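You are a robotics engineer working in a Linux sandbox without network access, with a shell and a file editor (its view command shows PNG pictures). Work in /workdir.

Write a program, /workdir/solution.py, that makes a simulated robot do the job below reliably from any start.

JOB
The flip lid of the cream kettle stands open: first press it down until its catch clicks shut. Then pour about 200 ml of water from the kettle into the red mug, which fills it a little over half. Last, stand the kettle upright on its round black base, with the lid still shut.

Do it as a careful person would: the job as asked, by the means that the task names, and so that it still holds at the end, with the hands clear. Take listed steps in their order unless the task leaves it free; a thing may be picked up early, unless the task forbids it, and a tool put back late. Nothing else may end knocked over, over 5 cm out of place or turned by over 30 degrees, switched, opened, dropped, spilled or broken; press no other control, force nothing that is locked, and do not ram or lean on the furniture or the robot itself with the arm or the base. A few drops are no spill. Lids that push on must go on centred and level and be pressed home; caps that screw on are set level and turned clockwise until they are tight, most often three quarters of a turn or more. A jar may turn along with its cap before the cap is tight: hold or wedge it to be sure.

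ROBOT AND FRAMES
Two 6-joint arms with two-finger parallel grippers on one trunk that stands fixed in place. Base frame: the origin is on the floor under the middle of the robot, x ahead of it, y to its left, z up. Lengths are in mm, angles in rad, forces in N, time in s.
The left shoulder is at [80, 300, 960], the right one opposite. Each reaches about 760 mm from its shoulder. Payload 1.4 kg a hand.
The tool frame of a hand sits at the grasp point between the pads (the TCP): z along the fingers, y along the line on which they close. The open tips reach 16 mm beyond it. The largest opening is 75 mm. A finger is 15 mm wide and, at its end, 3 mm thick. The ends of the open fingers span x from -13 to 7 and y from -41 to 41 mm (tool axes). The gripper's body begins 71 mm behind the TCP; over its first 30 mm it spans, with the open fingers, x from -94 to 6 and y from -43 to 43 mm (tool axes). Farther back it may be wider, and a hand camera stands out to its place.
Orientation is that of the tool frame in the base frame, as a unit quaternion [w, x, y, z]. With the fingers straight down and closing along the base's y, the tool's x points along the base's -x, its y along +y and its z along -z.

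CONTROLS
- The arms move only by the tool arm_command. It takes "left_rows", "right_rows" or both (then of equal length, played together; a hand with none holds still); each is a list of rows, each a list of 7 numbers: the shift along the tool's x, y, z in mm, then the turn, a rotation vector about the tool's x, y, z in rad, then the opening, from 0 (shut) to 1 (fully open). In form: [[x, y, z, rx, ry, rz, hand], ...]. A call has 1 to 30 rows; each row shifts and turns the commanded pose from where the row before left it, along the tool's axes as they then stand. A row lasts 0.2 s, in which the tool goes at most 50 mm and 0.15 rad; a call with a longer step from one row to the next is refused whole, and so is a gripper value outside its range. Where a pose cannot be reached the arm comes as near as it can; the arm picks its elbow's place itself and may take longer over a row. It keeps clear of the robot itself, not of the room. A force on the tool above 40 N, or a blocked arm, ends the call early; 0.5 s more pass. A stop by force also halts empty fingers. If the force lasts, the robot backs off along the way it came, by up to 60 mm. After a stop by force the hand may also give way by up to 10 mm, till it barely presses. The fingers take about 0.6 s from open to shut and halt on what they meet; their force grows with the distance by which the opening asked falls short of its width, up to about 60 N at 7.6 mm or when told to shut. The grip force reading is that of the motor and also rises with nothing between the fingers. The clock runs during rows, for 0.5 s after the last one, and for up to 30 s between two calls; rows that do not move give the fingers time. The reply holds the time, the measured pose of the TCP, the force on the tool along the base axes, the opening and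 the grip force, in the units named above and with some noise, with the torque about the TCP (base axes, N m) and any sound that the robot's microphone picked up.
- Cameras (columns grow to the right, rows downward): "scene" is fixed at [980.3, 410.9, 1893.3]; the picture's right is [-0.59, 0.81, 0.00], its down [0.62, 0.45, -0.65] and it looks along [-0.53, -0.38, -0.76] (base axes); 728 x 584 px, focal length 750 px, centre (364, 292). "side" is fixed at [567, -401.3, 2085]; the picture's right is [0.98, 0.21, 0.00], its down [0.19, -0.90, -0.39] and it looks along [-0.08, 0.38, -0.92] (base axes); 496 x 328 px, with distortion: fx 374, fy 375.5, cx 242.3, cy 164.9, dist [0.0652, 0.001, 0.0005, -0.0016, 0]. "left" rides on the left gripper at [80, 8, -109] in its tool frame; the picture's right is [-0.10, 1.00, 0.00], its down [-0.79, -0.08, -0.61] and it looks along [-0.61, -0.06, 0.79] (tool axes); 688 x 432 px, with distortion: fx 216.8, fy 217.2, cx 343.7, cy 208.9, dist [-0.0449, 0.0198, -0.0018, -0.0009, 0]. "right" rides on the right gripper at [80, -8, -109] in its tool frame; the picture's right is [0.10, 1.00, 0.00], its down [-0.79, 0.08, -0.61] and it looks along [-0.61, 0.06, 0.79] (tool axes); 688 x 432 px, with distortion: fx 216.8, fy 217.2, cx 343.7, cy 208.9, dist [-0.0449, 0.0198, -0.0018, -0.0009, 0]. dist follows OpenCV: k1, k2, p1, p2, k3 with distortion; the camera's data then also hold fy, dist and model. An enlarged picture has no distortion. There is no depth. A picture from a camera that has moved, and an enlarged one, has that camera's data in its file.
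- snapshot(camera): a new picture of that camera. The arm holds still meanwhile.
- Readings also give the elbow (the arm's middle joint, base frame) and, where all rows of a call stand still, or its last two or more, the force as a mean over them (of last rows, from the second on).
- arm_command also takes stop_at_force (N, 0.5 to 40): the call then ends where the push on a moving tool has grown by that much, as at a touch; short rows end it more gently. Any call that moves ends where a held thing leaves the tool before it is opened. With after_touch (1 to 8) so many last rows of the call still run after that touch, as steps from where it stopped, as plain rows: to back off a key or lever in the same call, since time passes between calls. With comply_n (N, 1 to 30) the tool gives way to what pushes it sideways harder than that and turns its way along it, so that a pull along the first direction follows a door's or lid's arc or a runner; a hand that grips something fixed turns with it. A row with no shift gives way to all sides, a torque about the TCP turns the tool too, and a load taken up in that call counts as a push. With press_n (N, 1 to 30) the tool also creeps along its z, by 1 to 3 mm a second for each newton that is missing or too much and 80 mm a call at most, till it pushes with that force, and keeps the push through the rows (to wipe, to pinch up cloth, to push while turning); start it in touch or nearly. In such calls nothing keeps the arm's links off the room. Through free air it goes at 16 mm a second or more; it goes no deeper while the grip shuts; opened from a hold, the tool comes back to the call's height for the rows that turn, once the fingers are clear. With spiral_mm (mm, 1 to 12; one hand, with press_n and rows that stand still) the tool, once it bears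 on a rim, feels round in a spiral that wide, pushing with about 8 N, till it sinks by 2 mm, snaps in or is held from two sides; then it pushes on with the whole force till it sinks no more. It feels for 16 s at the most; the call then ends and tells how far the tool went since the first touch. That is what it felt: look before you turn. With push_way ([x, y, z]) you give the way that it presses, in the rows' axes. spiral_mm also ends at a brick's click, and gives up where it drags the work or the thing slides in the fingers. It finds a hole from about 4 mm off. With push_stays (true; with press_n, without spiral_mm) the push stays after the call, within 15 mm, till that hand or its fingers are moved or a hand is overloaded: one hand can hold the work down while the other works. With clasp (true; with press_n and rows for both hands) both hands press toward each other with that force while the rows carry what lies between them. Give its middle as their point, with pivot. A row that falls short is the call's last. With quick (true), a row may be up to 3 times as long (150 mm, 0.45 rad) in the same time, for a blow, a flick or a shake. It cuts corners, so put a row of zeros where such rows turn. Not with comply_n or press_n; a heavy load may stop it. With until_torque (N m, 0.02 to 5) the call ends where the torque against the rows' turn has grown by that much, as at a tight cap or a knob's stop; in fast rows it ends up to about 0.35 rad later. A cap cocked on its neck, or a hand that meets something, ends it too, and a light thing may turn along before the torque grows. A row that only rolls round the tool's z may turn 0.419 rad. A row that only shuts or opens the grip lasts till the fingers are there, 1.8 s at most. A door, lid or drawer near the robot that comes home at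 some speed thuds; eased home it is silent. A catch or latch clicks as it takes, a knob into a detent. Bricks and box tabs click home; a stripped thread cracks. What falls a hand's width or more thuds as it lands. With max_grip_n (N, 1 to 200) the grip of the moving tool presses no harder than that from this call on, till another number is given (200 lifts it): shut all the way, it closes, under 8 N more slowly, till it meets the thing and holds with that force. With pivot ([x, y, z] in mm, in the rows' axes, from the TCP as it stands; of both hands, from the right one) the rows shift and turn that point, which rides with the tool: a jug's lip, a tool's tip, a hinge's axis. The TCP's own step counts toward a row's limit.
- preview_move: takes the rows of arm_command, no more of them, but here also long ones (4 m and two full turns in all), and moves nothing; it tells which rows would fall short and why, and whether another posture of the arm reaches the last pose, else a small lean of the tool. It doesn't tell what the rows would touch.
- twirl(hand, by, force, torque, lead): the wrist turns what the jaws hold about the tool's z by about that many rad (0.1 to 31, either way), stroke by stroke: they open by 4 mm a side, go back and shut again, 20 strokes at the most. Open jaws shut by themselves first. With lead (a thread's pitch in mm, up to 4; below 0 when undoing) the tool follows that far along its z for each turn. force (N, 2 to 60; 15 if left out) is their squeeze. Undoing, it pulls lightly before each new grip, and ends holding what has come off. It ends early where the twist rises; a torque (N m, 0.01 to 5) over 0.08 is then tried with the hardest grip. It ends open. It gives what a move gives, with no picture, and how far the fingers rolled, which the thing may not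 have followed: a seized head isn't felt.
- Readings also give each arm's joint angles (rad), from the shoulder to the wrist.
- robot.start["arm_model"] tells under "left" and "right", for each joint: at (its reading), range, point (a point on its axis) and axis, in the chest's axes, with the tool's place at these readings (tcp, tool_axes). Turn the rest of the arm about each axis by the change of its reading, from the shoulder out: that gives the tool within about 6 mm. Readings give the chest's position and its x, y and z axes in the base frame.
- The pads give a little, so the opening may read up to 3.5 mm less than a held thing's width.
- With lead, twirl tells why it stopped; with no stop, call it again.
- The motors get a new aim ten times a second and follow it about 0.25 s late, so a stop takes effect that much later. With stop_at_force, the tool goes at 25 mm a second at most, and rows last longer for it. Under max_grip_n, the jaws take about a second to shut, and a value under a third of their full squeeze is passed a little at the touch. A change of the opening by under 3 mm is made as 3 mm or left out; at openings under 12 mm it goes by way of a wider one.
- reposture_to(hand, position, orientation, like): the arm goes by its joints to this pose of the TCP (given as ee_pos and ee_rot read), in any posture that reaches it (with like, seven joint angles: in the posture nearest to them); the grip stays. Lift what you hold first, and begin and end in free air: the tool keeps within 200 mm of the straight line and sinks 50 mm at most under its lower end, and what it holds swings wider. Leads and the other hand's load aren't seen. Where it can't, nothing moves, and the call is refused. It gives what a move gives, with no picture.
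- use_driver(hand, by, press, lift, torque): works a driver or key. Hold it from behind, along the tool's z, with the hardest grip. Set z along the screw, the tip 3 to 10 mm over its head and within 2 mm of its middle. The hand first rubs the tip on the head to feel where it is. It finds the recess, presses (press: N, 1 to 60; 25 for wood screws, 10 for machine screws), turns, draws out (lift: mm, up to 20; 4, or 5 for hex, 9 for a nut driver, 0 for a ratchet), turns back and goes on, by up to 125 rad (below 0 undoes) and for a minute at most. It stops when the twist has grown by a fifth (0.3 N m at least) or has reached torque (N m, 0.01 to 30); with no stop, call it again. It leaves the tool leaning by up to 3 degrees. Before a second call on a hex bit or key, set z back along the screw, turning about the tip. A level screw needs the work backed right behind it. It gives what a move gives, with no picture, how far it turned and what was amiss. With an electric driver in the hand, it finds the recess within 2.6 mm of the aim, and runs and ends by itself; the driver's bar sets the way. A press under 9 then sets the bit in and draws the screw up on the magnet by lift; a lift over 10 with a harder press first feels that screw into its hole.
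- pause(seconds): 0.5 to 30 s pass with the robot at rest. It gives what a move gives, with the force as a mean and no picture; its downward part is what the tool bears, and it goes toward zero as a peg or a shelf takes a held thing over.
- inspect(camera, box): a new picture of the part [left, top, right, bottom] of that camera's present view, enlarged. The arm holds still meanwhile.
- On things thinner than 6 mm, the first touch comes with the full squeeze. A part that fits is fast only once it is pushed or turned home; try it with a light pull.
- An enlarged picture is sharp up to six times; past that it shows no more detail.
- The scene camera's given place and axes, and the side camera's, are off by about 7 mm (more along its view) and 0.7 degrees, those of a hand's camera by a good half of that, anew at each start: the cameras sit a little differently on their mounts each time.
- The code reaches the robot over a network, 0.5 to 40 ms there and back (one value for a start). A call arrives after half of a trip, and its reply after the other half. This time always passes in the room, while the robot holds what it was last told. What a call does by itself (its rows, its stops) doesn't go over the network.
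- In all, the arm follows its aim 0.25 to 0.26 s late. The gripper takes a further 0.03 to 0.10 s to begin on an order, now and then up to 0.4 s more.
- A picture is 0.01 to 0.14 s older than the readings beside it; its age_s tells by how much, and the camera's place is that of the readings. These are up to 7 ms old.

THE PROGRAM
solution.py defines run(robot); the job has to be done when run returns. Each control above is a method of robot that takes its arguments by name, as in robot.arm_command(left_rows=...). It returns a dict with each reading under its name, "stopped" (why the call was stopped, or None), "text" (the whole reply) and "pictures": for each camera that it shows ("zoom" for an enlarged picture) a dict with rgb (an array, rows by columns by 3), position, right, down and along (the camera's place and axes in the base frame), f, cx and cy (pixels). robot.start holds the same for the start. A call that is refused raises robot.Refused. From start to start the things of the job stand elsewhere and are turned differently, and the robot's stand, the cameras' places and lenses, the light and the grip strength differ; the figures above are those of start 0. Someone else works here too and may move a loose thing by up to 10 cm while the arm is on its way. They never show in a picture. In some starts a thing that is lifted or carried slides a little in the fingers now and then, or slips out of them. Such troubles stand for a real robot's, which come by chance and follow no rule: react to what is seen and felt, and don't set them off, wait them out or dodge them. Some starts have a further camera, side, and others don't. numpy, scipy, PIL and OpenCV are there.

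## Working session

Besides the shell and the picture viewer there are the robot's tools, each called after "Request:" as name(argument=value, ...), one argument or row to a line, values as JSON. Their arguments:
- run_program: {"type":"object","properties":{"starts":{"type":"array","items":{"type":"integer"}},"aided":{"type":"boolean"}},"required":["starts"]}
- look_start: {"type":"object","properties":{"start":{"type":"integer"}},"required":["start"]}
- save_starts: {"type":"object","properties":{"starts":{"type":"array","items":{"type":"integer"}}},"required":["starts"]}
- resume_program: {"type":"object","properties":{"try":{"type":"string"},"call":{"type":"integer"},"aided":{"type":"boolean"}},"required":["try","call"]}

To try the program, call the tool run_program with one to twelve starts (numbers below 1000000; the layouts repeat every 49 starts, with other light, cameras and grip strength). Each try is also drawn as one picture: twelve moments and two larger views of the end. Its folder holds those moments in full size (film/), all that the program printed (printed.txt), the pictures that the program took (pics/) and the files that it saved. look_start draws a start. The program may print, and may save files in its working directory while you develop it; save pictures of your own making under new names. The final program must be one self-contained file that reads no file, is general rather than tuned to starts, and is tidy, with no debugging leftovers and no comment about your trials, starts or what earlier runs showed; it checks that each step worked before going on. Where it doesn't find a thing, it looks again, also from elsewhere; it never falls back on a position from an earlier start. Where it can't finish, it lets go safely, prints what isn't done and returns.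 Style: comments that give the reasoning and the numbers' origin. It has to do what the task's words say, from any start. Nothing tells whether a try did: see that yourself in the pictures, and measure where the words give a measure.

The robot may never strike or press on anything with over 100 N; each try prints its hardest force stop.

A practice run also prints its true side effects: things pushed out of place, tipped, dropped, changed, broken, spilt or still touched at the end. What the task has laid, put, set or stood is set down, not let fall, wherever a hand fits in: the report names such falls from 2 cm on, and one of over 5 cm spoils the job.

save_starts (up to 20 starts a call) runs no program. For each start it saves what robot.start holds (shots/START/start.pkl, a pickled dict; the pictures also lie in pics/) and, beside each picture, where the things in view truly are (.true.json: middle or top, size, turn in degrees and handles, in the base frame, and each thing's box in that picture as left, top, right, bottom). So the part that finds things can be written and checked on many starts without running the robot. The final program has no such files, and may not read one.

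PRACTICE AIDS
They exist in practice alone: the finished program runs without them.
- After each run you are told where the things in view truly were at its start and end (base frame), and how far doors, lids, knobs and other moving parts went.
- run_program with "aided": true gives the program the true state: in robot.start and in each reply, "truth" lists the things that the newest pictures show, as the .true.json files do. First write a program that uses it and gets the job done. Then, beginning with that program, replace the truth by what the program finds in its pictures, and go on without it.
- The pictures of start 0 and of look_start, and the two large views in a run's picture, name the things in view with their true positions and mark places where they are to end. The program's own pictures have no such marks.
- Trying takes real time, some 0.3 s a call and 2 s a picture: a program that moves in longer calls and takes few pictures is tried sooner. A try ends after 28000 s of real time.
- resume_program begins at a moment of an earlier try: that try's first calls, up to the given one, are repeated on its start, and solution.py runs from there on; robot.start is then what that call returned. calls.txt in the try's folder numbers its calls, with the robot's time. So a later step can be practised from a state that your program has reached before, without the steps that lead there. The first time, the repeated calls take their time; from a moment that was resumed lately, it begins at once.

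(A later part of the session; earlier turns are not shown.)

```bash
cd /workdir; cat src/g_motion.py dev/dbg.py dev/head.py build.py; cat dev/truthlib.py
```

```text
# ---------------------------------------------------------------- moving the arms

class GiveUp(Exception):
    """The job can't go on; the message says why."""


PARKED = np.array([0, -0.5, 1.3, 1.0, 0, 0])  # drawn back, with the hand 380 mm over the bench
ROW = np.array([48, 0.145])  # mm and rad: just within what one row may do
MOST_ROWS = 30


def timed(hand, path, paces=1.0):
    """A path of joint vectors, closely spaced, and how many rows it takes to each of them."""
    path = np.asarray(path)
    fine = np.vstack([np.linspace(a, b, 12, endpoint=False) for a, b in zip(path, path[1:])]
                     + [path[-1]])
    tools = tool_at(hand, fine)
    turns = turn_of(np.swapaxes(tools[:-1, :3, :3], 1, 2) @ tools[1:, :3, :3])
    rows = (np.c_[norm(np.diff(tools[:, :3, 3], axis=0)), norm(turns)] / ROW).max(1)
    rows = rows / np.repeat(np.broadcast_to(paces, len(path) - 1), 12) + 1e-6
    return fine, np.r_[0, np.cumsum(rows)]


class Arms:
    """Plans and plays moves. All joint vectors here are the motors' angles."""

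    def __init__(self, robot, world):
        self.robot, self.world = robot, world
        self.command = dict(world.joints)
        self.opening = dict.fromkeys(HUB, 1.0)
        self.clicked = False
        self.chance = np.random.default_rng(1)

    def hear(self, reply):
        self.clicked |= "click" in reply["text"]
        return reply

    def pause(self, seconds):
        self.world.read(self.hear(self.robot.pause(seconds=seconds)))

    def play(self, hand, path, paces=1.0, opening=None):
        """Move the command along a path; False if the robot stopped or fell short."""
        if opening is not None:
            self.opening[hand] = opening
        fine, rows = timed(hand, [self.command[hand], *path], paces)
        marks = np.linspace(0, rows[-1], int(np.ceil(rows[-1])) + 1)
        tools = tool_at(hand, np.transpose([np.interp(marks, rows, q) for q in fine.T]))
        steps = [inverse(a) @ b for a, b in zip(tools, tools[1:])]
        rows = [[*map(float, np.r_[s[:3, 3], turn_of(s[:3, :3])]), self.opening[hand]] for s in steps]
        for first in range(0, len(rows), MOST_ROWS):
            reply = self.robot.arm_command(**{hand + "_rows": rows[first:first + MOST_ROWS]})
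            self.world.read(self.hear(reply))
            if reply["stopped"] or "reach" in reply["text"]:
                dbg("STOP", hand, reply["stopped"], reply["text"].split("\n")[-1], ((self.world.joints[hand] - fine[-1]) / DEG).round(1))  #D
                self.command[hand] = self.world.joints[hand]  # the robot now holds where it is
                return False
        self.command[hand] = fine[-1]
        return True

    def grip(self, hand, opening):
        return self.play(hand, [self.command[hand]], opening=opening)

    def reach(self, hand, tools):
        return joints_for(hand, tools) - self.world.offset(hand)

    def tool(self, hand, q):
        return tool_at(hand, q + self.world.offset(hand))

    def glide(self, hand, tools, pace=0.5, opening=None):
        """Through some poses of the tool, keeping what the command has gained on friction."""
        path = self.reach(hand, np.array(tools))
        if slack(path).min() < 0:
            return False
        return self.play(hand, path, pace, opening)

    def settle(self, hand, tool, within=2.5):
        """Friction holds the joints up to two degrees off their command: aim beyond by as much."""
        goal = self.reach(hand, tool)
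        for _ in range(4):
            miss = step_between(self.world.tool(hand), tool)
            if norm(miss[:3]) < within and norm(miss[3:]) < 1.5 * DEG:
                return True
            aimed = np.clip(self.command[hand] + goal - self.world.joints[hand], LOW, HIGH)
            if np.isnan(aimed).any() or not self.play(hand, [aimed], 0.5):
                return False
        return norm(step_between(self.world.tool(hand), tool)[:3]) < 3 * within

    def floor(self, points):
        """The height to keep above: 35 mm for small things, more away from the job's corner."""
        apart = np.min([norm(points[..., :2] - at[:2, 3]) for at in self.world.at.values()]
                       + [np.full(points.shape[:-1], 450)], 0)
        return BENCH + 35 + np.clip(np.minimum(apart - 280, points[..., 0] - 330), 0, None)

    def gaps(self, hand, q, opening, names=THINGS):
        """For each ball of the arm: its centre, its radius, and how far it is from the things
        named and from the other arm."""
        centres, radii = arm_balls(hand, q + self.world.offset(hand), opening)
        other = np.column_stack(self.world.balls(OTHER[hand]))[::2]
        gaps = [self.world.gap(name, centres) for name in names if name in self.world.at]
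        return centres, radii, np.min([balls_gap(centres, other) - 20, *gaps], 0) - radii

    def room(self, hand, q, opening, names=THINGS):
        """The least distance of the arm from anything."""
        centres, radii, gaps = self.gaps(hand, q, opening, names)
        above = (centres[..., 2] - self.floor(centres) - radii)[..., :-3]  # not the shoulder
        return np.nan_to_num(np.minimum(gaps.min(-1), above.min(-1) + 20), nan=-999)

    def go(self, hand, goal, opening=None):
        """Travel by the shortest of some random routes that keeps 30 mm from everything."""
        start, best = self.world.joints[hand], (-np.inf, None)
        wide = max(self.opening[hand], opening or 0)
        ends = self.room(hand, np.array([start, goal]), wide)
        t = np.linspace(0, 1, 13)[1:, None]
        for spread in (0, 0.15, 0.3, 0.3, 0.45, 0.45, 0.6, 0.6):
            count = 50 if spread else 1
            vias = start + np.sort(self.chance.random((count, 2, 1)), 1) * (goal - start)
            vias += (PARKED - vias) * self.chance.random((count, 2, 1)) * min(1, 3 * spread) * [0, 1, 1, 1, 0, 0]
            vias = np.clip(vias + self.chance.normal(0, spread, vias.shape), LOW + 0.1, HIGH - 0.1)
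            routes = np.concatenate([np.tile(start, (count, 1, 1)), vias, np.tile(goal, (count, 1, 1))], 1)
            q = (routes[:, :-1, None] + t * np.diff(routes, axis=1)[:, :, None]).reshape(count, -1, 6)
            gone = np.cumsum(norm(np.diff(q, axis=1, prepend=routes[:, :1])), 1)
            # Near an end that is itself closer than that, the distance only has to grow.
            need = np.minimum(ends[0] - 3 + 40 * gone, ends[1] - 3 + 40 * (gone[:, -1:] - gone))
            short = np.minimum((self.room(hand, q, wide) - np.minimum(need, 30)).min(1), 0)
            merit = short - gone[:, -1]
            if merit.max() > best[0]:
                best = merit.max(), routes[merit.argmax(), 1:], short[merit.argmax()]
            if best[2] == 0:
                break
        dbg("go", hand, "spread", spread, "short %.0f" % best[2], ends.round()) if spread > 0.15 else 0  #D
        return best[2] > -12 and self.play(hand, best[1], 0.8, opening)
import json,pickle,time as _time
exec(open('/workdir/dev/truthlib.py').read())
class _Wrap:
    def __init__(s,r): s.r=r;s.start=r.start;s.Refused=r.Refused;dbg.truth={};s.note(r.start)
    def note(s,o):
        if 'clock' in o: dbg.clock=o['clock']
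        if 'truth' in o:
            try: dbg.truth.update(true_things(o));dbg.raw=o['truth']
            except Exception as e: pass
        if 'heard' in o.get('text',''): dbg('heard:',o['text'].split('heard')[-1][:60].replace('\n',' '))
        return o
    def __getattr__(s,n):
        def f(**k):
            dbg.calls+=1;return s.note(getattr(s.r,n)(**k))
        return f
class _Dbg:
    clock=0;calls=0;truth={};LOG=[];quiet=False;f=None
    def wrap(s,r): s.LOG=[];s.f=open('dbg.txt','w');return _Wrap(r)
    def __call__(s,*a): print('%d %.0fs'%(s.calls,s.clock),*a,file=s.f,flush=True)
    def see(s,c,n,found,w):
        if found is False and n in w.at: s('  miss',c,n,np.array(w.last).round(2))
    def state(s,tag,job,goal=None):
        w=job.world;K=w.at['kettle'];o=kdesc(K)
        if 'kettle' in s.truth:
            o+=' err %s'%pdiff(s.truth['kettle'],K)
            if tag.startswith('pour') and 'mug' in s.truth: o+=' lip %s'%(apply(s.truth['kettle'],LIP)-s.truth['mug'][:3,3]-[0,0,95]).round()
        if goal is not None: o+=' off %s'%pdiff(goal,K)
        if job.hold: o+=' grip %s'%pdiff(on_handle(job.hold[1]),job.grip)
        s(tag,o)
        s.LOG.append(dict(tag=tag,calls=s.calls,at=dict(w.at),truth=dict(s.truth),q=dict(w.joints),cmd=dict(job.arms.command),x=w.x.copy(),hold=job.hold,grip=job.grip,weight=job.weight,goal=goal,place=w.place));pickle.dump(s.LOG,open('log.pkl','wb'))
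    def load(s,tag,job,goal):
        h=job.hold[0];w=job.world;q=w.joints[h];K=w.tool(h)@inverse(job.grip)
        s('   dq',((q-job.arms.command[h])/DEG).round(1),'model',(sag(h,q,(K@MASS_CENTRE)[:3],job.weight)/DEG).round(1),'q',(q/DEG).round())
    def zoom(s,job,cam):
        v=job.snapshot(cam) if cam in HUB else View(job.robot.start['pictures'][cam]);P=apply(job.world.onto(cam)@job.world.at['mug'],[0,0,80]);u=v.project(P);r=60/v.grain(P)
        job.robot.inspect(camera=cam,box=[int(x) for x in np.r_[np.clip(u-r,0,v.size-9),np.clip(u+r,9,v.size)]])
dbg=_Dbg()
import json,glob,sys,time,pickle,os
for _f in ('a_geom','b_arm','c_shapes','d_vision','e_room','f_world'): exec(open(f'/workdir/src/{_f}.py').read())
sys.path.insert(0,'/workdir');from mont import mont
exec(open('/workdir/dev/truthlib.py').read())
def load(f):
    p=json.load(open(f[:-4]+'.json'));p['rgb']=cv2.imread(f)[...,::-1].copy();return p
def start(s): return pickle.load(open(f'/workdir/shots/{s}/start.pkl','rb'))
def start_truth(s):
    from dev.layouts import layouts
    global _L
    if '_L' not in globals(): _L=layouts()
    return {k:standing(*v) for k,v in _L[s].items()}
def draw(pic,r,scale=1):
    view=View(pic);im=cv2.resize(pic['rgb'][...,::-1].copy(),None,fx=scale,fy=scale)
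    for u,o,w in zip(view.project(r['P'])*scale,r['off'],r['w']):
        if np.abs(u).max()<5000: cv2.circle(im,tuple(int(v) for v in u),1,(0,255,0) if o<1 else (255,0,255),-1)
    return im
ALL=lambda P:np.ones(P.shape[:-1],bool)
import sys,glob,re
src=''.join(open(f).read() for f in sorted(glob.glob('/workdir/src/[a-z]_*.py')))
if 'final' in sys.argv:
    src=''.join(l for l in src.splitlines(True) if not l.rstrip().endswith('#D'))
else:
    src+='\n\n'+open('/workdir/dev/dbg.py').read()+''.join(open(f).read() for f in sys.argv[1:])
open('/workdir/solution.py','w').write(src);compile(src,'solution.py','exec');print(len(src.splitlines()),'lines')
np.set_printoptions(precision=2,suppress=True,linewidth=200)
def true_things(o):
    th={t['name']:t for t in (o['truth'] if isinstance(o,dict) else o)};out={}
    k=th.get('kettle');l=th.get('kettle lid')
    if k:
        A=[[31.5,0,98],[125.5,0,113]];B=[k['centre'],k['handles'][0]]
        if l: A+=[[61.5,0,199],[31.5,0,98]];B+=[l['pivot'],k['centre']]
        A=np.array(A,float);B=np.array(B,float);a=A-A.mean(0);b=B-B.mean(0)
        if l: a=np.vstack([a,[0,100,0]]);b=np.vstack([b,100*np.array(l['axis'])])
        else: a=np.vstack([a,[0,0,100]]);b=np.vstack([b,[0,0,100]])
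        R=Rotation.align_vectors(b,a)[0].as_matrix();out['kettle']=pose(R,B.mean(0)-R@A.mean(0))
    for n,key,d in(('mug','mug',19),('kettle base','base',0)):
        if n in th:
            t=th[n];y=t['yaw']*DEG;out[key]=standing(t['centre'][0]-d*np.cos(y),t['centre'][1]-d*np.sin(y),y)
    return out
def kdesc(K):
    R=K[:3,:3];yaw=yaw_of(K);M=rz(-yaw)@R
    return '%s yaw %.1f tilt %.1f side %.1f'%(K[:3,3].round(0),yaw/DEG,np.arctan2(-M[0,2],M[0,0])/DEG,np.arcsin(R[2,1])/DEG)
def pdiff(A,B): return np.r_[B[:3,3]-A[:3,3],turn_of(B[:3,:3]@A[:3,:3].T)/DEG].round(1)
class MiniBot:
    def __init__(s,robot):
        s.r=robot;s.o=robot.start;s.q={h:joints_for(h,s.read(h)) for h in HUB};s.g={h:1. for h in HUB}
    def read(s,h):
        w,x,y,z=s.o[h+'_ee_rot'];return pose(Rotation.from_quat([x,y,z,w]).as_matrix(),s.o[h+'_ee_pos'])
    def go(s,h,qs,g=None):
        if g is not None:s.g[h]=g
        rows=[]
        for q in qs:
            for n in range(1,200):
                T=tool_at(h,np.linspace(s.q[h],q,n+1));d=[inverse(a)@b for a,b in zip(T,T[1:])];R=[np.r_[x[:3,3],turn_of(x[:3,:3]),s.g[h]] for x in d]
                if max(norm(r[:3]) for r in R)<45 and max(norm(r[3:6]) for r in R)<.14:break
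            rows+=[r.tolist() for r in R];s.q[h]=q
        for i in range(0,len(rows),30):
            s.o=s.r.arm_command(**{h+'_rows':rows[i:i+30]})
            if s.o['stopped'] or 'reach' in s.o['text']: print('!!',s.o['text'][-200:])
```

```bash
cd /workdir; sed -n 1,300p src/h_job.py
```

```text
# ---------------------------------------------------------------- the job
# The wrists are too soft to hold the kettle out in front of the fingers. So the handle's bar is
# taken from the side, with one finger through the loop: the kettle then hangs beside the wrist,
# and rolling the hand pours. A "hold" is a hand and the side (+1 left) that the kettle is on.

HOLDS = [(hand, side) for hand in HUB for side in (1, -1)]
GAPE = 0.7  # 52 mm: the inner finger just passes between bar and body
FULL_WEIGHT = 12.0  # N, with water
MASS_CENTRE = np.array([4, 0, 76, 1.0])
YAWS = np.arange(72) * 5 * DEG


def on_handle(side, depth=24.0):
    """The tool in the kettle's frame. A 14 degree pitch keeps the camera 16 mm off the bench; at
    a depth of 24 mm the finger's sloping back meets the top of the loop and bears the weight."""
    return pose(aim(side * 90 * DEG, 14 * DEG), BAR) @ shift(0, 0, depth)


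def on_knob(kettle, heading):
    return pose(aim(heading, 7 * DEG), apply(kettle, KNOB)) @ shift(2, 0, 4)


def raised(p, height):
    return shift(0, 0, height) @ p


def pouring(mug, yaw, tilt, higher=0.0):
    """The kettle with its lip over the mug, 6 mm short of the middle as the stream runs forward.

    Under 74 degrees the belly would meet the mug's handle, so the lip is held higher there."""
    height = MUG_HEIGHT + 28 + 2 * max(0, 74 - tilt / DEG) + higher
    return pose(rz(yaw) @ ry(-tilt), mug[:3, 3] + rz(yaw) @ [6, 0, height]) @ shift(*-LIP)


class Job:
    def __init__(self, robot):
        self.robot, self.world = robot, World(robot.start)
        self.arms = Arms(robot, self.world)
        self.hold = None  # while the handle is gripped
        self.grip = None  # then the tool's pose in the kettle's frame
        self.aloft = False
        self.weight = FULL_WEIGHT
        self.hull = kettle_shape(0)[0].mean(1)[::9]

    # ------------------------------------------------------------ looking

    def snapshot(self, camera):
        return View(self.arms.hear(self.robot.snapshot(camera=camera))["pictures"][camera])

    def study(self, camera, view, names, known=()):
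        """The things that a picture shows. One that isn't in its place any more is searched for."""
        world, seen = self.world, set()
        for name in names:
            found = world.see(camera, view, name) if name in world.at else False
            dbg.see(camera, name, found, world)  #D
            if found is False and name not in known:
                if name == "kettle" and self.hold:
                    world.loosen(name, np.repeat([20, 8 * DEG], 3))
                    found = world.see(camera, view, name)
                else:
                    found = world.search(camera, view, name)
                dbg("searched", camera, name, found)  #D
            if found:
                seen.add(name)
        return seen

    def look(self, *hands, names=THINGS):
        """Look with a fixed camera, which tells whether something was moved, and then with the
        hands named, which tell where they are. Gives the things seen by the last camera."""
        seen = last = set()
        for camera in (*FIXED, *hands):
            if camera in self.world.place and (camera in HUB or seen != set(names)):
                view = self.snapshot(camera)
                last = self.study(camera, view, names, seen)
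                seen = seen | last
                if camera == "scene" and len(last) == len(THINGS):
                    self.world.see_bench(camera, view)
        if self.hold and "kettle" in seen:
            self.grip = inverse(self.world.at["kettle"]) @ self.world.tool(self.hold[0])
        self.seen = seen
        return last

    def find_things(self):
        for camera in (*FIXED, *HUB):
            if camera in self.world.place:
                view = View(self.robot.start["pictures"][camera])
                if camera in HUB:
                    self.world.see_fingers(camera, view)
                self.study(camera, view, THINGS, set(self.world.at))
        for hand in HUB:
            self.park(hand)
        self.find(THINGS)

    def find(self, names):
        """See these things afresh, if need be with the free hands from high above the bench."""
        self.look()
        missing = set(names) - self.seen
        for swing, hand in [(swing, hand) for swing in (0.6, 0.1, 1.0) for hand in HUB]:
            if missing and not (self.hold and self.hold[0] == hand):
                inward = -swing * np.sign(HUB[hand][1])
                self.arms.go(hand, np.array([inward, -0.2, 0.75, 1.25, 0, 0]))
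                self.look(hand)
                missing -= self.seen
                self.park(hand)
        if missing:
            raise GiveUp("can't see the " + " or the ".join(sorted(missing)))

    def park(self, hand):
        """Draw an arm back, swung outward if it would hide a thing from the scene camera."""
        eye = self.world.place["scene"][:3, 3]
        sights = [np.linspace(eye, at[:3, 3] + 60 * UP, 40) for at in self.world.at.values()]
        options = PARKED + np.outer([0, 0.5, 1.0, -0.4], [np.sign(HUB[hand][1]), 0, 0, 0, 0, 0])
        apart = [balls_gap(np.vstack([eye, *sights]), np.column_stack(arm_balls(hand, q, 1))).min()
                 for q in options]
        if not self.arms.go(hand, options[np.minimum(apart, 70).argmax()]):
            raise GiveUp(f"the {hand} arm can't draw back")

    def approach(self, hand, aimed, opening):
        """Travel to the tool pose aimed() and look from there; False if the kettle was moved."""
        before, q = self.world.at["kettle"], self.arms.reach(hand, aimed())
        if slack(q) < 0 or not self.arms.go(hand, q, opening):
            return False
        seen = "kettle" in self.look(hand)
        dbg.state("approach", self)  #D
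        return seen and self.unmoved(before)

    def unmoved(self, before):
        step = step_between(before, self.world.at["kettle"])
        return norm(step[:3]) < 15 and norm(step[3:]) < 8 * DEG

    def touched(self):
        self.world.stand("kettle", self.world.at["kettle"], 8)

    # ------------------------------------------------------------ the lid

    def lid_path(self, hand, rotation, behind):
        """Tool poses that take the shut fingers round the hinge and down onto the knob.

        They start behind the lid where the hand can get there. Otherwise they are laid on its
        top edge, 104 mm from the hinge, and draw it along. From 40 degrees it falls by itself."""
        first = 120 if behind else 88
        arc = [(first, 175), (first, 135)] + [(angle, 88) for angle in np.linspace(first, 25, 7)]
        points = [HINGE + r * np.array([-np.cos(a * DEG), 0, np.sin(a * DEG)]) for a, r in arc]
        tools = np.array([pose(rotation, p) @ shift(0, 0, 4)
                          for p in apply(self.world.at["kettle"], points)])
        tools[0] = tools[0] @ shift(0, 0, -50)
        return tools

    def lid_plans(self):
        kettle, plans = self.world.at["kettle"], []
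        for hand, heading, pitch, roll in product(HUB, range(-100, 101, 10), (0, 12, 24, 36),
                                                  (-90, -60, 60, 90)):
            rotation = aim(heading * DEG, pitch * DEG, roll * DEG)
            behind = np.cos(heading * DEG - yaw_of(kettle)) < 0.35
            q = self.arms.reach(hand, self.lid_path(hand, rotation, behind))
            if slack(q).min() < 0.08:
                continue
            centres, radii, _ = self.arms.gaps(hand, q, 0)
            local = apply(inverse(kettle), centres)
            before = kettle_gap(local[:3 if behind else 2], self.world.lid) - radii
            during = (kettle_gap(local[2:]) - radii)[:, 2:]
            during[:, :len(FINGER)] += 15  # these are meant to come down on the lid
            room = min(self.arms.room(hand, q, 0, ("mug", "base")).min(), before.min(), during.min())
            if room > 4:
                merit = min(slack(q).min(), 0.4) + min(room, 20) / 60 - abs(pitch - 12) / 150
                plans.append((merit + 0.3 * behind, hand, rotation, behind))
        return [plan[1:] for plan in sorted(plans, key=lambda plan: -plan[0])]

    def sweep_lid(self, hand, rotation, behind):
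        arms = self.arms
        if not self.approach(hand, lambda: self.lid_path(hand, rotation, behind)[0], 0):
            return
        path = self.lid_path(hand, rotation, behind)
        if arms.glide(hand, path[1:2]) and arms.settle(hand, path[1], 4):
            arms.clicked = False
            if arms.glide(hand, path[2:], 0.3):
                # The wrist is a spring of about 0.17 N a millimetre: aiming deeper presses harder.
                for depth in (20, 35, 48):
                    arms.glide(hand, [raised(path[-1], -depth)], 0.3)
                    arms.pause(0.5)
                    if arms.clicked:
                        break
            arms.glide(hand, [raised(path[-1], 45) @ shift(0, 0, -30)])
        self.touched()

    def see_lid(self, *cameras):
        """Set the lid to the angle whose outline lies best on the pictures' edges."""
        world, views = self.world, {camera: self.snapshot(camera) for camera in cameras}

        def merit(angle):
            world.set_lid(angle)
            results = [world.match_thing(camera, view, "kettle") for camera, view in views.items()]
            return sum(shown * quality for shown, quality, *_ in results) / max(
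                sum(result[0] for result in results), 0.1)

        merits = {angle: merit(angle) for angle in (0.0, 55 * DEG, LID_OPEN)}
        dbg("lid", {round(k / DEG): round(v, 2) for k, v in merits.items()})  #D
        world.set_lid(max(merits, key=merits.get))

    def shut_lid(self):
        for attempt in range(5):
            plans = self.lid_plans()
            if not plans:
                self.take(HOLDS)
                self.set_down_for(self.pouring_holds())
                continue
            hand, rotation, behind = plans[min(len(plans) - 1, 3 * max(0, attempt - 1))]
            dbg("lid plan", len(plans), hand, behind, rotation[:, 2].round(2), rotation[:, 0].round(2))  #D
            self.sweep_lid(hand, rotation, behind)
            self.see_lid("scene", hand)
            dbg.state("swept click=%s" % self.arms.clicked, self)  #D
            if self.world.lid == 0 and self.arms.clicked:
                return
            self.park(hand)
            self.find(["kettle"])
        raise GiveUp("the lid doesn't click shut")

    # ------------------------------------------------------------ turning the kettle where it stands

    def kettle_room(self, kettles, names=("mug", "base")):
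        """For poses of the kettle: its distance from the other things."""
        points = self.hull @ np.swapaxes(kettles[..., :3, :3], -1, -2) + kettles[..., None, :3, 3]
        return np.min([self.world.gap(name, points).min(-1) for name in names], 0)

    def spin_plan(self, worth):
        """The turn by the knob that ends best, given the worth of each of YAWS."""
        kettle, best = self.world.at["kettle"], None
        for way in (1, -1):
            turns = way * YAWS[:28]
            spins = np.array([pose(rz(a), kettle[:3, 3]) @ shift(*-kettle[:3, 3]) for a in turns])
            free = self.kettle_room(spins @ kettle)
            free = free > min(6, free[0] - 1)
            gain = np.interp(yaw_of(kettle) + turns, YAWS, worth, period=2 * np.pi)
            for hand, heading in product(HUB, np.arange(-120, 121, 5) * DEG):
                tools = spins @ on_knob(kettle, heading)
                q = self.arms.reach(hand, np.array([tools, raised(tools, 25) @ shift(0, 0, -60)]))
                ease = slack(q).min(0)
                if ease[0] < 0.06:
                    continue
                centres, radii, _ = self.arms.gaps(hand, q[:, 0], 0.8)
                near = (kettle_gap(apply(inverse(kettle), centres)) - radii)[:, FINGERS.stop:]
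                clear = (self.arms.room(hand, q[0], 0.8, ("mug", "base")) > 12) & (near.min() > 8)
                ease = np.minimum.accumulate(np.where(clear & free, ease, 0))
                merit = np.where(ease > 0.06, gain - np.abs(turns) / 15 + np.minimum(ease, 0.25), -9)
                if gain[merit.argmax()] > gain[0] + 0.1 and (best is None or merit.max() > best[0]):
                    best = merit.max(), hand, heading, turns[merit.argmax()]
        return best and best[1:]

    def spin(self, hand, heading, angle):
        """Pinch the shut lid's knob and turn the kettle about its own axis."""
        arms, world = self.arms, self.world

        def outside():
            return raised(on_knob(world.at["kettle"], heading), 25) @ shift(0, 0, -60)

        self.park_other(hand)
        if not (self.approach(hand, outside, 0.8) and arms.settle(hand, outside(), 4)):
            return
        kettle, tool = world.at["kettle"], on_knob(world.at["kettle"], heading)
        if arms.glide(hand, [raised(tool, 10) @ shift(0, 0, -15), tool]) and arms.settle(hand, tool):
            self.look(hand, names=["kettle"])
            if self.unmoved(kettle):
                kettle, tool = world.at["kettle"], on_knob(world.at["kettle"], heading)
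                arms.settle(hand, tool)
                arms.grip(hand, 0)
                dbg.state("pinch w %.1f" % world.width[hand], self)  #D
                if 15 < world.width[hand] < 28:  # the knob is 23 mm wide
                    pinch = inverse(kettle) @ tool
                    kettles = [kettle @ pose(rz(a)) for a in np.linspace(0, angle, 12)]
                    arms.glide(hand, [k @ pinch for k in kettles], 0.45)
                    world.at["kettle"] = world.tool(hand) @ inverse(pinch)
                    self.touched()
        arms.grip(hand, 0.8)
        arms.glide(hand, [raised(world.tool(hand), 25) @ shift(0, 0, -60)])
        self.look(hand)
        dbg.state("spun", self)  #D

    def park_other(self, hand):
        if norm((self.world.joints[OTHER[hand]] - PARKED)[1:]) > 0.2:
            self.park(OTHER[hand])

    # ------------------------------------------------------------ taking hold and letting go

    def loaded(self, hand, kettles, grip):
        """The joints that hold the kettle in these poses, and the commands that get them there."""
        q = self.arms.reach(hand, kettles @ grip)
        return q, q - sag(hand, q, (kettles @ MASS_CENTRE)[..., :3], self.weight)

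    def hold_merits(self, hold, kettles, names=("mug", "base")):
        """For poses of the kettle: above 0 where this hold can be taken and lifted, 1 at best."""
        hand, side = hold
        q = self.arms.reach(hand, np.array([kettles @ on_handle(side, d) for d in (24, -45)]))
        lifted = self.loaded(hand, raised(kettles, 50), on_handle(side))
        merits = (slack(np.array([*q, *lifted])).min(0) - 0.04) / 0.25
        ok = merits > 0
        if ok.any():
            centres, radii, _ = self.arms.gaps(hand, q[:, ok], GAPE, ())
            gaps = np.min([self.world.gap(name, centres) for name in names], 0) - radii
```

```bash
cd /workdir; sed -n 300,561p src/h_job.py
```

```text
            gaps = np.min([self.world.gap(name, centres) for name in names], 0) - radii
            links = np.einsum("kji,hkbj->hkbi", kettles[ok, :3, :3],
                              centres[:, :, CAMERA + 1:] - kettles[ok, None, :3, 3])
            room = np.minimum(gaps.min((0, 2)), kettle_gap(links).min((0, 2)) - 45)
            litter = self.world.litter_near(centres[:, :, CAMERA], 30).max(0)
            merits[ok] = np.minimum(merits[ok], (room - 4) / 25).clip(None, 1) * (1 - 0.8 * litter ** 2)
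        return merits

    def grasp(self, hold):
        (hand, side), arms, world = hold, self.arms, self.world

        def at_depth(depth, height=0):
            return raised(world.at["kettle"] @ on_handle(side, depth), height)

        self.park_other(hand)
        if not self.approach(hand, lambda: at_depth(-65, 30), GAPE):
            return
        # The camera looks again just before the bar and once more with the bar between the fingers.
        for depth in (-35, 12):
            before = world.at["kettle"]
            there = arms.glide(hand, [at_depth(depth)]) and arms.settle(hand, at_depth(depth))
            if not (there and "kettle" in self.look(hand, names=["kettle"]) and self.unmoved(before)):
                return self.back_out(hand)
        arms.settle(hand, at_depth(12))
        lead = arms.command[hand] - world.joints[hand]
        arms.play(hand, [arms.reach(hand, at_depth(28)) + lead], 0.2)
        arms.grip(hand, 0)
        self.hold, self.grip = hold, inverse(world.at["kettle"]) @ world.tool(hand)
        self.touched()
        seen = "kettle" in self.look(hand, names=["kettle"])
        bar = apply(inverse(self.grip), BAR)
        dbg.state("grasp w %.1f bar %s" % (world.width[hand], bar.round(1)), self)  #D
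        # A shallow or high grip has too short a line of contact and would be pried open.
        if not (seen and 17 < world.width[hand] < 25 and 0.84 * -bar[2] - bar[0] > 13):
            self.let_go()

    def back_out(self, hand):
        tool = self.world.tool(hand)
        self.arms.glide(hand, [raised(tool, 4) @ shift(0, 0, -70), raised(tool, 30) @ shift(0, 0, -90)])

    def let_go(self):
        hand = self.hold[0]
        self.arms.play(hand, [self.world.joints[hand]], 0.3)  # so that the arm doesn't spring
        self.arms.grip(hand, GAPE)
        self.hold = None
        self.back_out(hand)
        self.world.loosen("kettle", [4, 4, 2, DEG, DEG, 3 * DEG])
        self.look(hand)
        dbg.state("let go", self)  #D

    def take(self, wanted):
        """Get the kettle into one of these holds, turning it or handing it over as needed."""
        for _ in range(10):
            if self.hold in wanted:
                return
            if self.hold:
                self.set_down_for(wanted)
                continue
            self.find(["kettle"])
            kettle = self.world.at["kettle"]
            now, hold = max((self.hold_merits(hold, kettle[None])[0], hold) for hold in wanted)
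            plan = None
            if now < 0.45 and self.world.lid == 0:
                around = np.array([standing(*kettle[:2, 3], yaw) for yaw in YAWS])
                merits = np.max([self.hold_merits(hold, around) for hold in wanted], 0)
                merits = np.min([np.roll(merits, i) for i in (-1, 0, 1)], 0).clip(0)  # turns lag
                if merits.max() > 0:
                    # A yaw that isn't good itself is worth more the nearer it is to a good one.
                    apart = np.abs(wrap(YAWS[:, None] - YAWS))
                    plan = self.spin_plan(np.where(merits > 0, merits - apart, -9).max(1))
            dbg("take", hold, "now %.2f" % now, plan and (plan[0], round(plan[1] / DEG), round(plan[2] / DEG)))  #D
            if plan:
                self.spin(*plan)
                continue
            if now <= 0:
                now, hold = max((self.hold_merits(hold, kettle[None])[0], hold) for hold in HOLDS)
            if now <= 0:
                break
            self.grasp(hold)
        raise GiveUp("can't get hold of the kettle's handle")

    # ------------------------------------------------------------ carrying
    # The robot takes an arm that ends a call over 0.2 rad from its command for blocked and lets
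    # it sink. The kettle bends the wrist by more than that in most postures, so a carry is one
    # call, and ends either set down or in a posture with a short lever.

    def rests(self, hand, kettles, grip):
        """For poses of the kettle: by how much (rad) a call may end there in the air."""
        q, command = self.loaded(hand, kettles, grip)
        bend = np.nan_to_num(np.abs(command - q).max(-1), nan=9)
        return np.minimum(np.minimum(slack(q), slack(command)) - 0.03, 3 * (0.175 - bend))

    def carry_plan(self, goal, land):
        """The commands of a carry and their paces, or None."""
        hand, arms, start = self.hold[0], self.arms, self.world.at["kettle"]
        ends = np.array([raised(start, 20 if self.aloft else 45), raised(goal, 40 if land else 15)])
        t = np.linspace(0, 1, 13)
        q = np.linspace(*arms.reach(hand, ends @ self.grip), len(t))
        if np.isnan(q).any():
            return None
        for pull in (0, 60, 120):  # toward the shoulder, where the arm can lift higher
            kettles = arms.tool(hand, q) @ inverse(self.grip)
            inward = unit((HUB[hand] - kettles[:, :3, 3]) * [1, 1, 0])
            kettles[:, :3, 3] += pull * np.sin(np.pi * t)[:, None] * inward
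            tries = np.array([raised(kettles, height) for height in range(0, 200, 10)])
            lowest = (tries[..., 2, :3] @ self.hull.T).min(-1) + tries[..., 2, 3]
            free = (self.kettle_room(tries) > 35) & (lowest > BENCH + 40)
            rise = 10.0 * free.argmax(0) + 999 * ~free.any(0)
            kettles[:, 2, 3] += (rise - 22 * np.abs(np.subtract.outer(t, t)) * 12).max(1)
            if land:
                kettles = np.concatenate([kettles, [raised(goal, 25), raised(goal, -4)]])
            else:
                kettles = np.concatenate([kettles, [goal]])
            joints, path = self.loaded(hand, kettles, self.grip)
            room = arms.room(hand, joints[1:len(t) - 1], 0.3, ("mug", "base")).min()
            if min(slack(joints).min(), slack(path).min()) < 0.01 or room < 5:
                continue
            slow = [0.7] + [1.0] * (len(t) - 1) + ([0.7, 0.25, 0.8] if land else [0.4])
            if not self.aloft:  # first take up the weight
                path, slow = [self.loaded(hand, start, self.grip)[1], *path], [0.8, *slow]
            if land:  # and give it to what the kettle stands on
                path = [*path, arms.reach(hand, goal @ self.grip)]
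            rows = timed(hand, [arms.command[hand], *path], slow)[1][-1]
            if rows < MOST_ROWS:
                return path, np.array(slow) * max(rows / (MOST_ROWS - 0.1), 0.5)
        return None

    def follow(self, doubt):
        """After a move with the kettle: expect it where the hand has taken it, and look."""
        world, hand = self.world, self.hold[0]
        world.at["kettle"] = world.tool(hand) @ inverse(self.grip)
        world.loosen("kettle", np.repeat([doubt, doubt * 0.3 * DEG], 3))
        world.loosen(hand + " play", np.array([0.2, 1, 1, 1, 0.6, 0.6]) * doubt * 0.08 * DEG)
        self.look(hand)

    def carry(self, goals, land):
        """Take the kettle to the first of these poses that there is a way to."""
        hand = self.hold[0]
        for goal in goals:
            plan = self.carry_plan(goal, land)
            if plan:
                break
        else:
            raise GiveUp("there is no way to carry the kettle")
        done = self.arms.play(hand, *plan)
        self.aloft = not land
        self.arms.pause(0.5)
        dbg.load("carried", self, goal)  #D
        self.follow(10)
        dbg.state("carried", self, goal)  #D
        if not done or self.world.width[hand] < 15 or "kettle" not in self.seen:
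            raise GiveUp("the kettle didn't stay in the hand")
        return goal

    def set_down_for(self, wanted):
        """Stand the kettle on a bare spot where one of the wanted holds can take it, and let go."""
        spots = CELLS[::2, ::2].reshape(-1, 3)
        spots = spots[self.world.litter_near(spots, 80) == 0]
        spots = np.vstack([spots[np.abs(spots[:, 1]) < 220], self.home[:3, 3]])
        kettles = np.array([standing(x, y, yaw) for x, y, _ in spots for yaw in YAWS[::2]])
        kettles = kettles[slack(self.arms.reach(self.hold[0], kettles @ self.grip)) > 0.1]
        kettles = kettles[self.kettle_room(kettles) > 25]
        own = self.hold_merits(self.hold, kettles)
        then = np.max([self.hold_merits(hold, kettles) for hold in wanted], 0)
        # Where the next hold can't take it at once, the knob is best reached near the robot.
        merits = np.minimum(own, 0.8) + np.clip(then, 0, 0.8) - norm(kettles[:, :2, 3] - (450, 0)) / 1000
        order = [i for i in np.argsort(-merits) if own[i] > 0.1]
        dbg("set down", len(spots), len(kettles), own[order[0]].round(2), then[order[0]].round(2))  #D
        self.park_other(self.hold[0])
        self.carry(kettles[order[:60:4]], True)
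        self.let_go()

    # ------------------------------------------------------------ pouring

    def pouring_holds(self):
        return [("right", 1) if self.world.at["mug"][1, 3] < 0 else ("left", -1)]

    def pour_yaws(self):
        """The ways to face the mug in which every tilt of the pour is a rest, best first."""
        yaws = np.arange(180) * 2 * DEG
        kettles = np.array([[pouring(self.world.at["mug"], yaw, tilt * DEG, higher) for yaw in yaws]
                            for tilt, higher in ((66, 25), (74, 0), (90, 0))])
        merits = self.rests(self.hold[0], kettles, self.grip).min(0)
        merits[self.kettle_room(kettles[0], ["base"]) < 30] = -1
        dbg("pour", merits.max().round(3), yaws[merits.argmax()] / DEG)  #D
        return [yaws[i] for i in np.argsort(-merits)[:4] if merits[i] > -0.03]

    def steer(self, goal):
        """Correct the pose of the kettle in the air by what was last seen of it."""
        hand, arms = self.hold[0], self.arms
        now = self.world.at["kettle"]
        (q0, command0), (q1, command1) = (self.loaded(hand, k, self.grip) for k in (now, goal))
        if not arms.play(hand, [np.clip(arms.command[hand] + command1 - command0, LOW, HIGH)], 0.25):
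            raise GiveUp("the arm stopped with the kettle in the air")

    def pour(self):
        self.take(self.pouring_holds())
        hand, world = self.hold[0], self.world
        self.look()
        yaw = yaw_of(self.carry([pouring(world.at["mug"], yaw, 65 * DEG, 25) for yaw in self.pour_yaws()], False))
        for tilt in (66, 69, 72, 74, 76, 78, 80, 82, 83, 68):
            goal = pouring(world.at["mug"], yaw, tilt * DEG)
            self.steer(goal)
            self.arms.pause(1)
            dbg.load("pour", self, goal)  #D
            self.follow(3)
            dbg.state("pour %d" % tilt, self, goal)  #D
            dbg.zoom(self, "scene")  #D
        self.weight -= 2

    # ------------------------------------------------------------ onto the base

    def seats(self, yaws):
        base = self.world.at["base"]
        return np.array([standing(*base[:2, 3], yaw, BENCH + SEAT) for yaw in yaws])

    def put_on_base(self):
        world = self.world
        self.find(["base"])
        merits = {hold: self.hold_merits(hold, self.seats(YAWS), ["mug"]).max() for hold in HOLDS}
        dbg("base", {k: round(v, 2) for k, v in merits.items()})  #D
        self.take([hold for hold in HOLDS if merits[hold] > min(0.7, 0.9 * max(merits.values()))])
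        hand = self.hold[0]
        self.park_other(hand)
        self.find(["base"])
        seats = self.seats(YAWS)
        merits = self.hold_merits(self.hold, seats, ["mug"])
        merits[self.kettle_room(seats, ["mug"]) < 15] = 0
        seat = self.carry([seats[i] for i in np.argsort(-merits)[:8] if merits[i] > 0], True)
        for _ in range(5):
            miss = (world.at["kettle"] - self.seats([0])[0])[:3, 3]
            dbg("seat", miss.round(1))  #D
            if norm(miss[:2]) < 4 and miss[2] < 3:
                break
            self.hop(self.seats([yaw_of(world.at["kettle"])])[0])
        self.let_go()

    def hop(self, seat):
        hand, arms, now = self.hold[0], self.arms, self.world.at["kettle"]
        path = self.loaded(hand, np.array([now, raised(now, 18), raised(seat, 22), raised(seat, -4)]), self.grip)[1]
        arms.play(hand, [*path, arms.reach(hand, seat @ self.grip)], [0.5, 0.2, 0.1, 0.12, 0.5])
        self.follow(5)
        dbg.state("hop", self, seat)  #D

    def do(self):
        self.find_things()
        self.home = self.world.at["kettle"]
        dbg.state("found", self)  #D
        self.shut_lid()
        self.pour()
        self.put_on_base()
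        for hand in HUB:
            self.park(hand)


def run(robot):
    robot = dbg.wrap(robot)  #D
    job = Job(robot)
    try:
        job.do()
    except GiveUp as reason:
        print("Not done:", reason)
```

Request:
run_program(
  starts=[0],
  aided=true,
)

```text
start 0: the program ran to its end; ended at 278 s after 306 calls; force stops 0; side effects: none; picture: runs/021_start0/film.png
truly, at the start (base frame, mm): kettle lid middle [574.0, 40.0, 1186.0], turned to 81.8 degrees (shut 0.0, open 82.0); kettle middle [596.0, 41.0, 1028.0], turned -178.0 degrees; mug middle [531.0, -262.0, 977.0], turned 15.0 degrees; kettle base middle [539.0, 298.0, 941.0], turned 163.0 degrees; kettle switch middle [568.0, 137.0, 952.0], turned to 0.0 degrees (shut 0.0, open 14.0); assembly bench third drawer middle [556.0, 300.0, 762.0], slid to 0.0 (shut 0.0, open 379.0); bench sponge middle [650.0, -350.0, 945.0]
truly, at the end (base frame, mm): kettle lid middle [549.0, 28.0, 1129.0], turned to -0.0 degrees (shut 0.0, open 82.0); kettle middle [521.0, 21.0, 1028.0], turned -165.0 degrees; mug middle [531.0, -262.0, 977.0], turned 15.0 degrees; kettle base middle [539.0, 298.0, 941.0], turned 163.0 degrees; kettle switch middle [473.0, 108.0, 952.0], turned to 0.0 degrees (shut 0.0, open 14.0); cartridge fuse middle [710.0, -110.0, 941.0], turned -100.0 degrees; cartridge fuse middle [710.0, -210.0, 941.0], turned -74.0 degrees
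truly, parts that move: kettle lid turns from 0 (shut) to 82 (open) degrees: 81.8 at the start, -0 to 81.8 on the way, -0 at the end; kettle switch turns from 0 (shut) to 14 (open) degrees: 0 at the start, 0 to 0 on the way, 0 at the end; assembly bench third drawer slides from 0 (shut) to 379 (open) mm: 0 at the start, 0 to 0 on the way, 0 at the end; drilling jig clamp turns from 0 (shut) to 90 (open) degrees: -0 at the start, -0 to -0 on the way, -0 at the end; drilling jig wing screw turns from 0 (shut) to 1440 (open) degrees: 0 at the start, 0 to 0 on the way, 0 at the end; fuse tester test button slides from 0 (shut) to 5 (open) mm: -0 at the start, -0 to -0 on the way, -0 at the end; assembly bench fourth drawer slides from 0 (shut) to 379 (open) mm: 0 at the start, 0 to 0 on the way, 0 at the end; flange jig left bolt turns from 0 (shut) to 720 (open) degrees: 0 at the start, 0 to 0 on the way, 0 at the end
Not done: can't get hold of the kettle's handle
```

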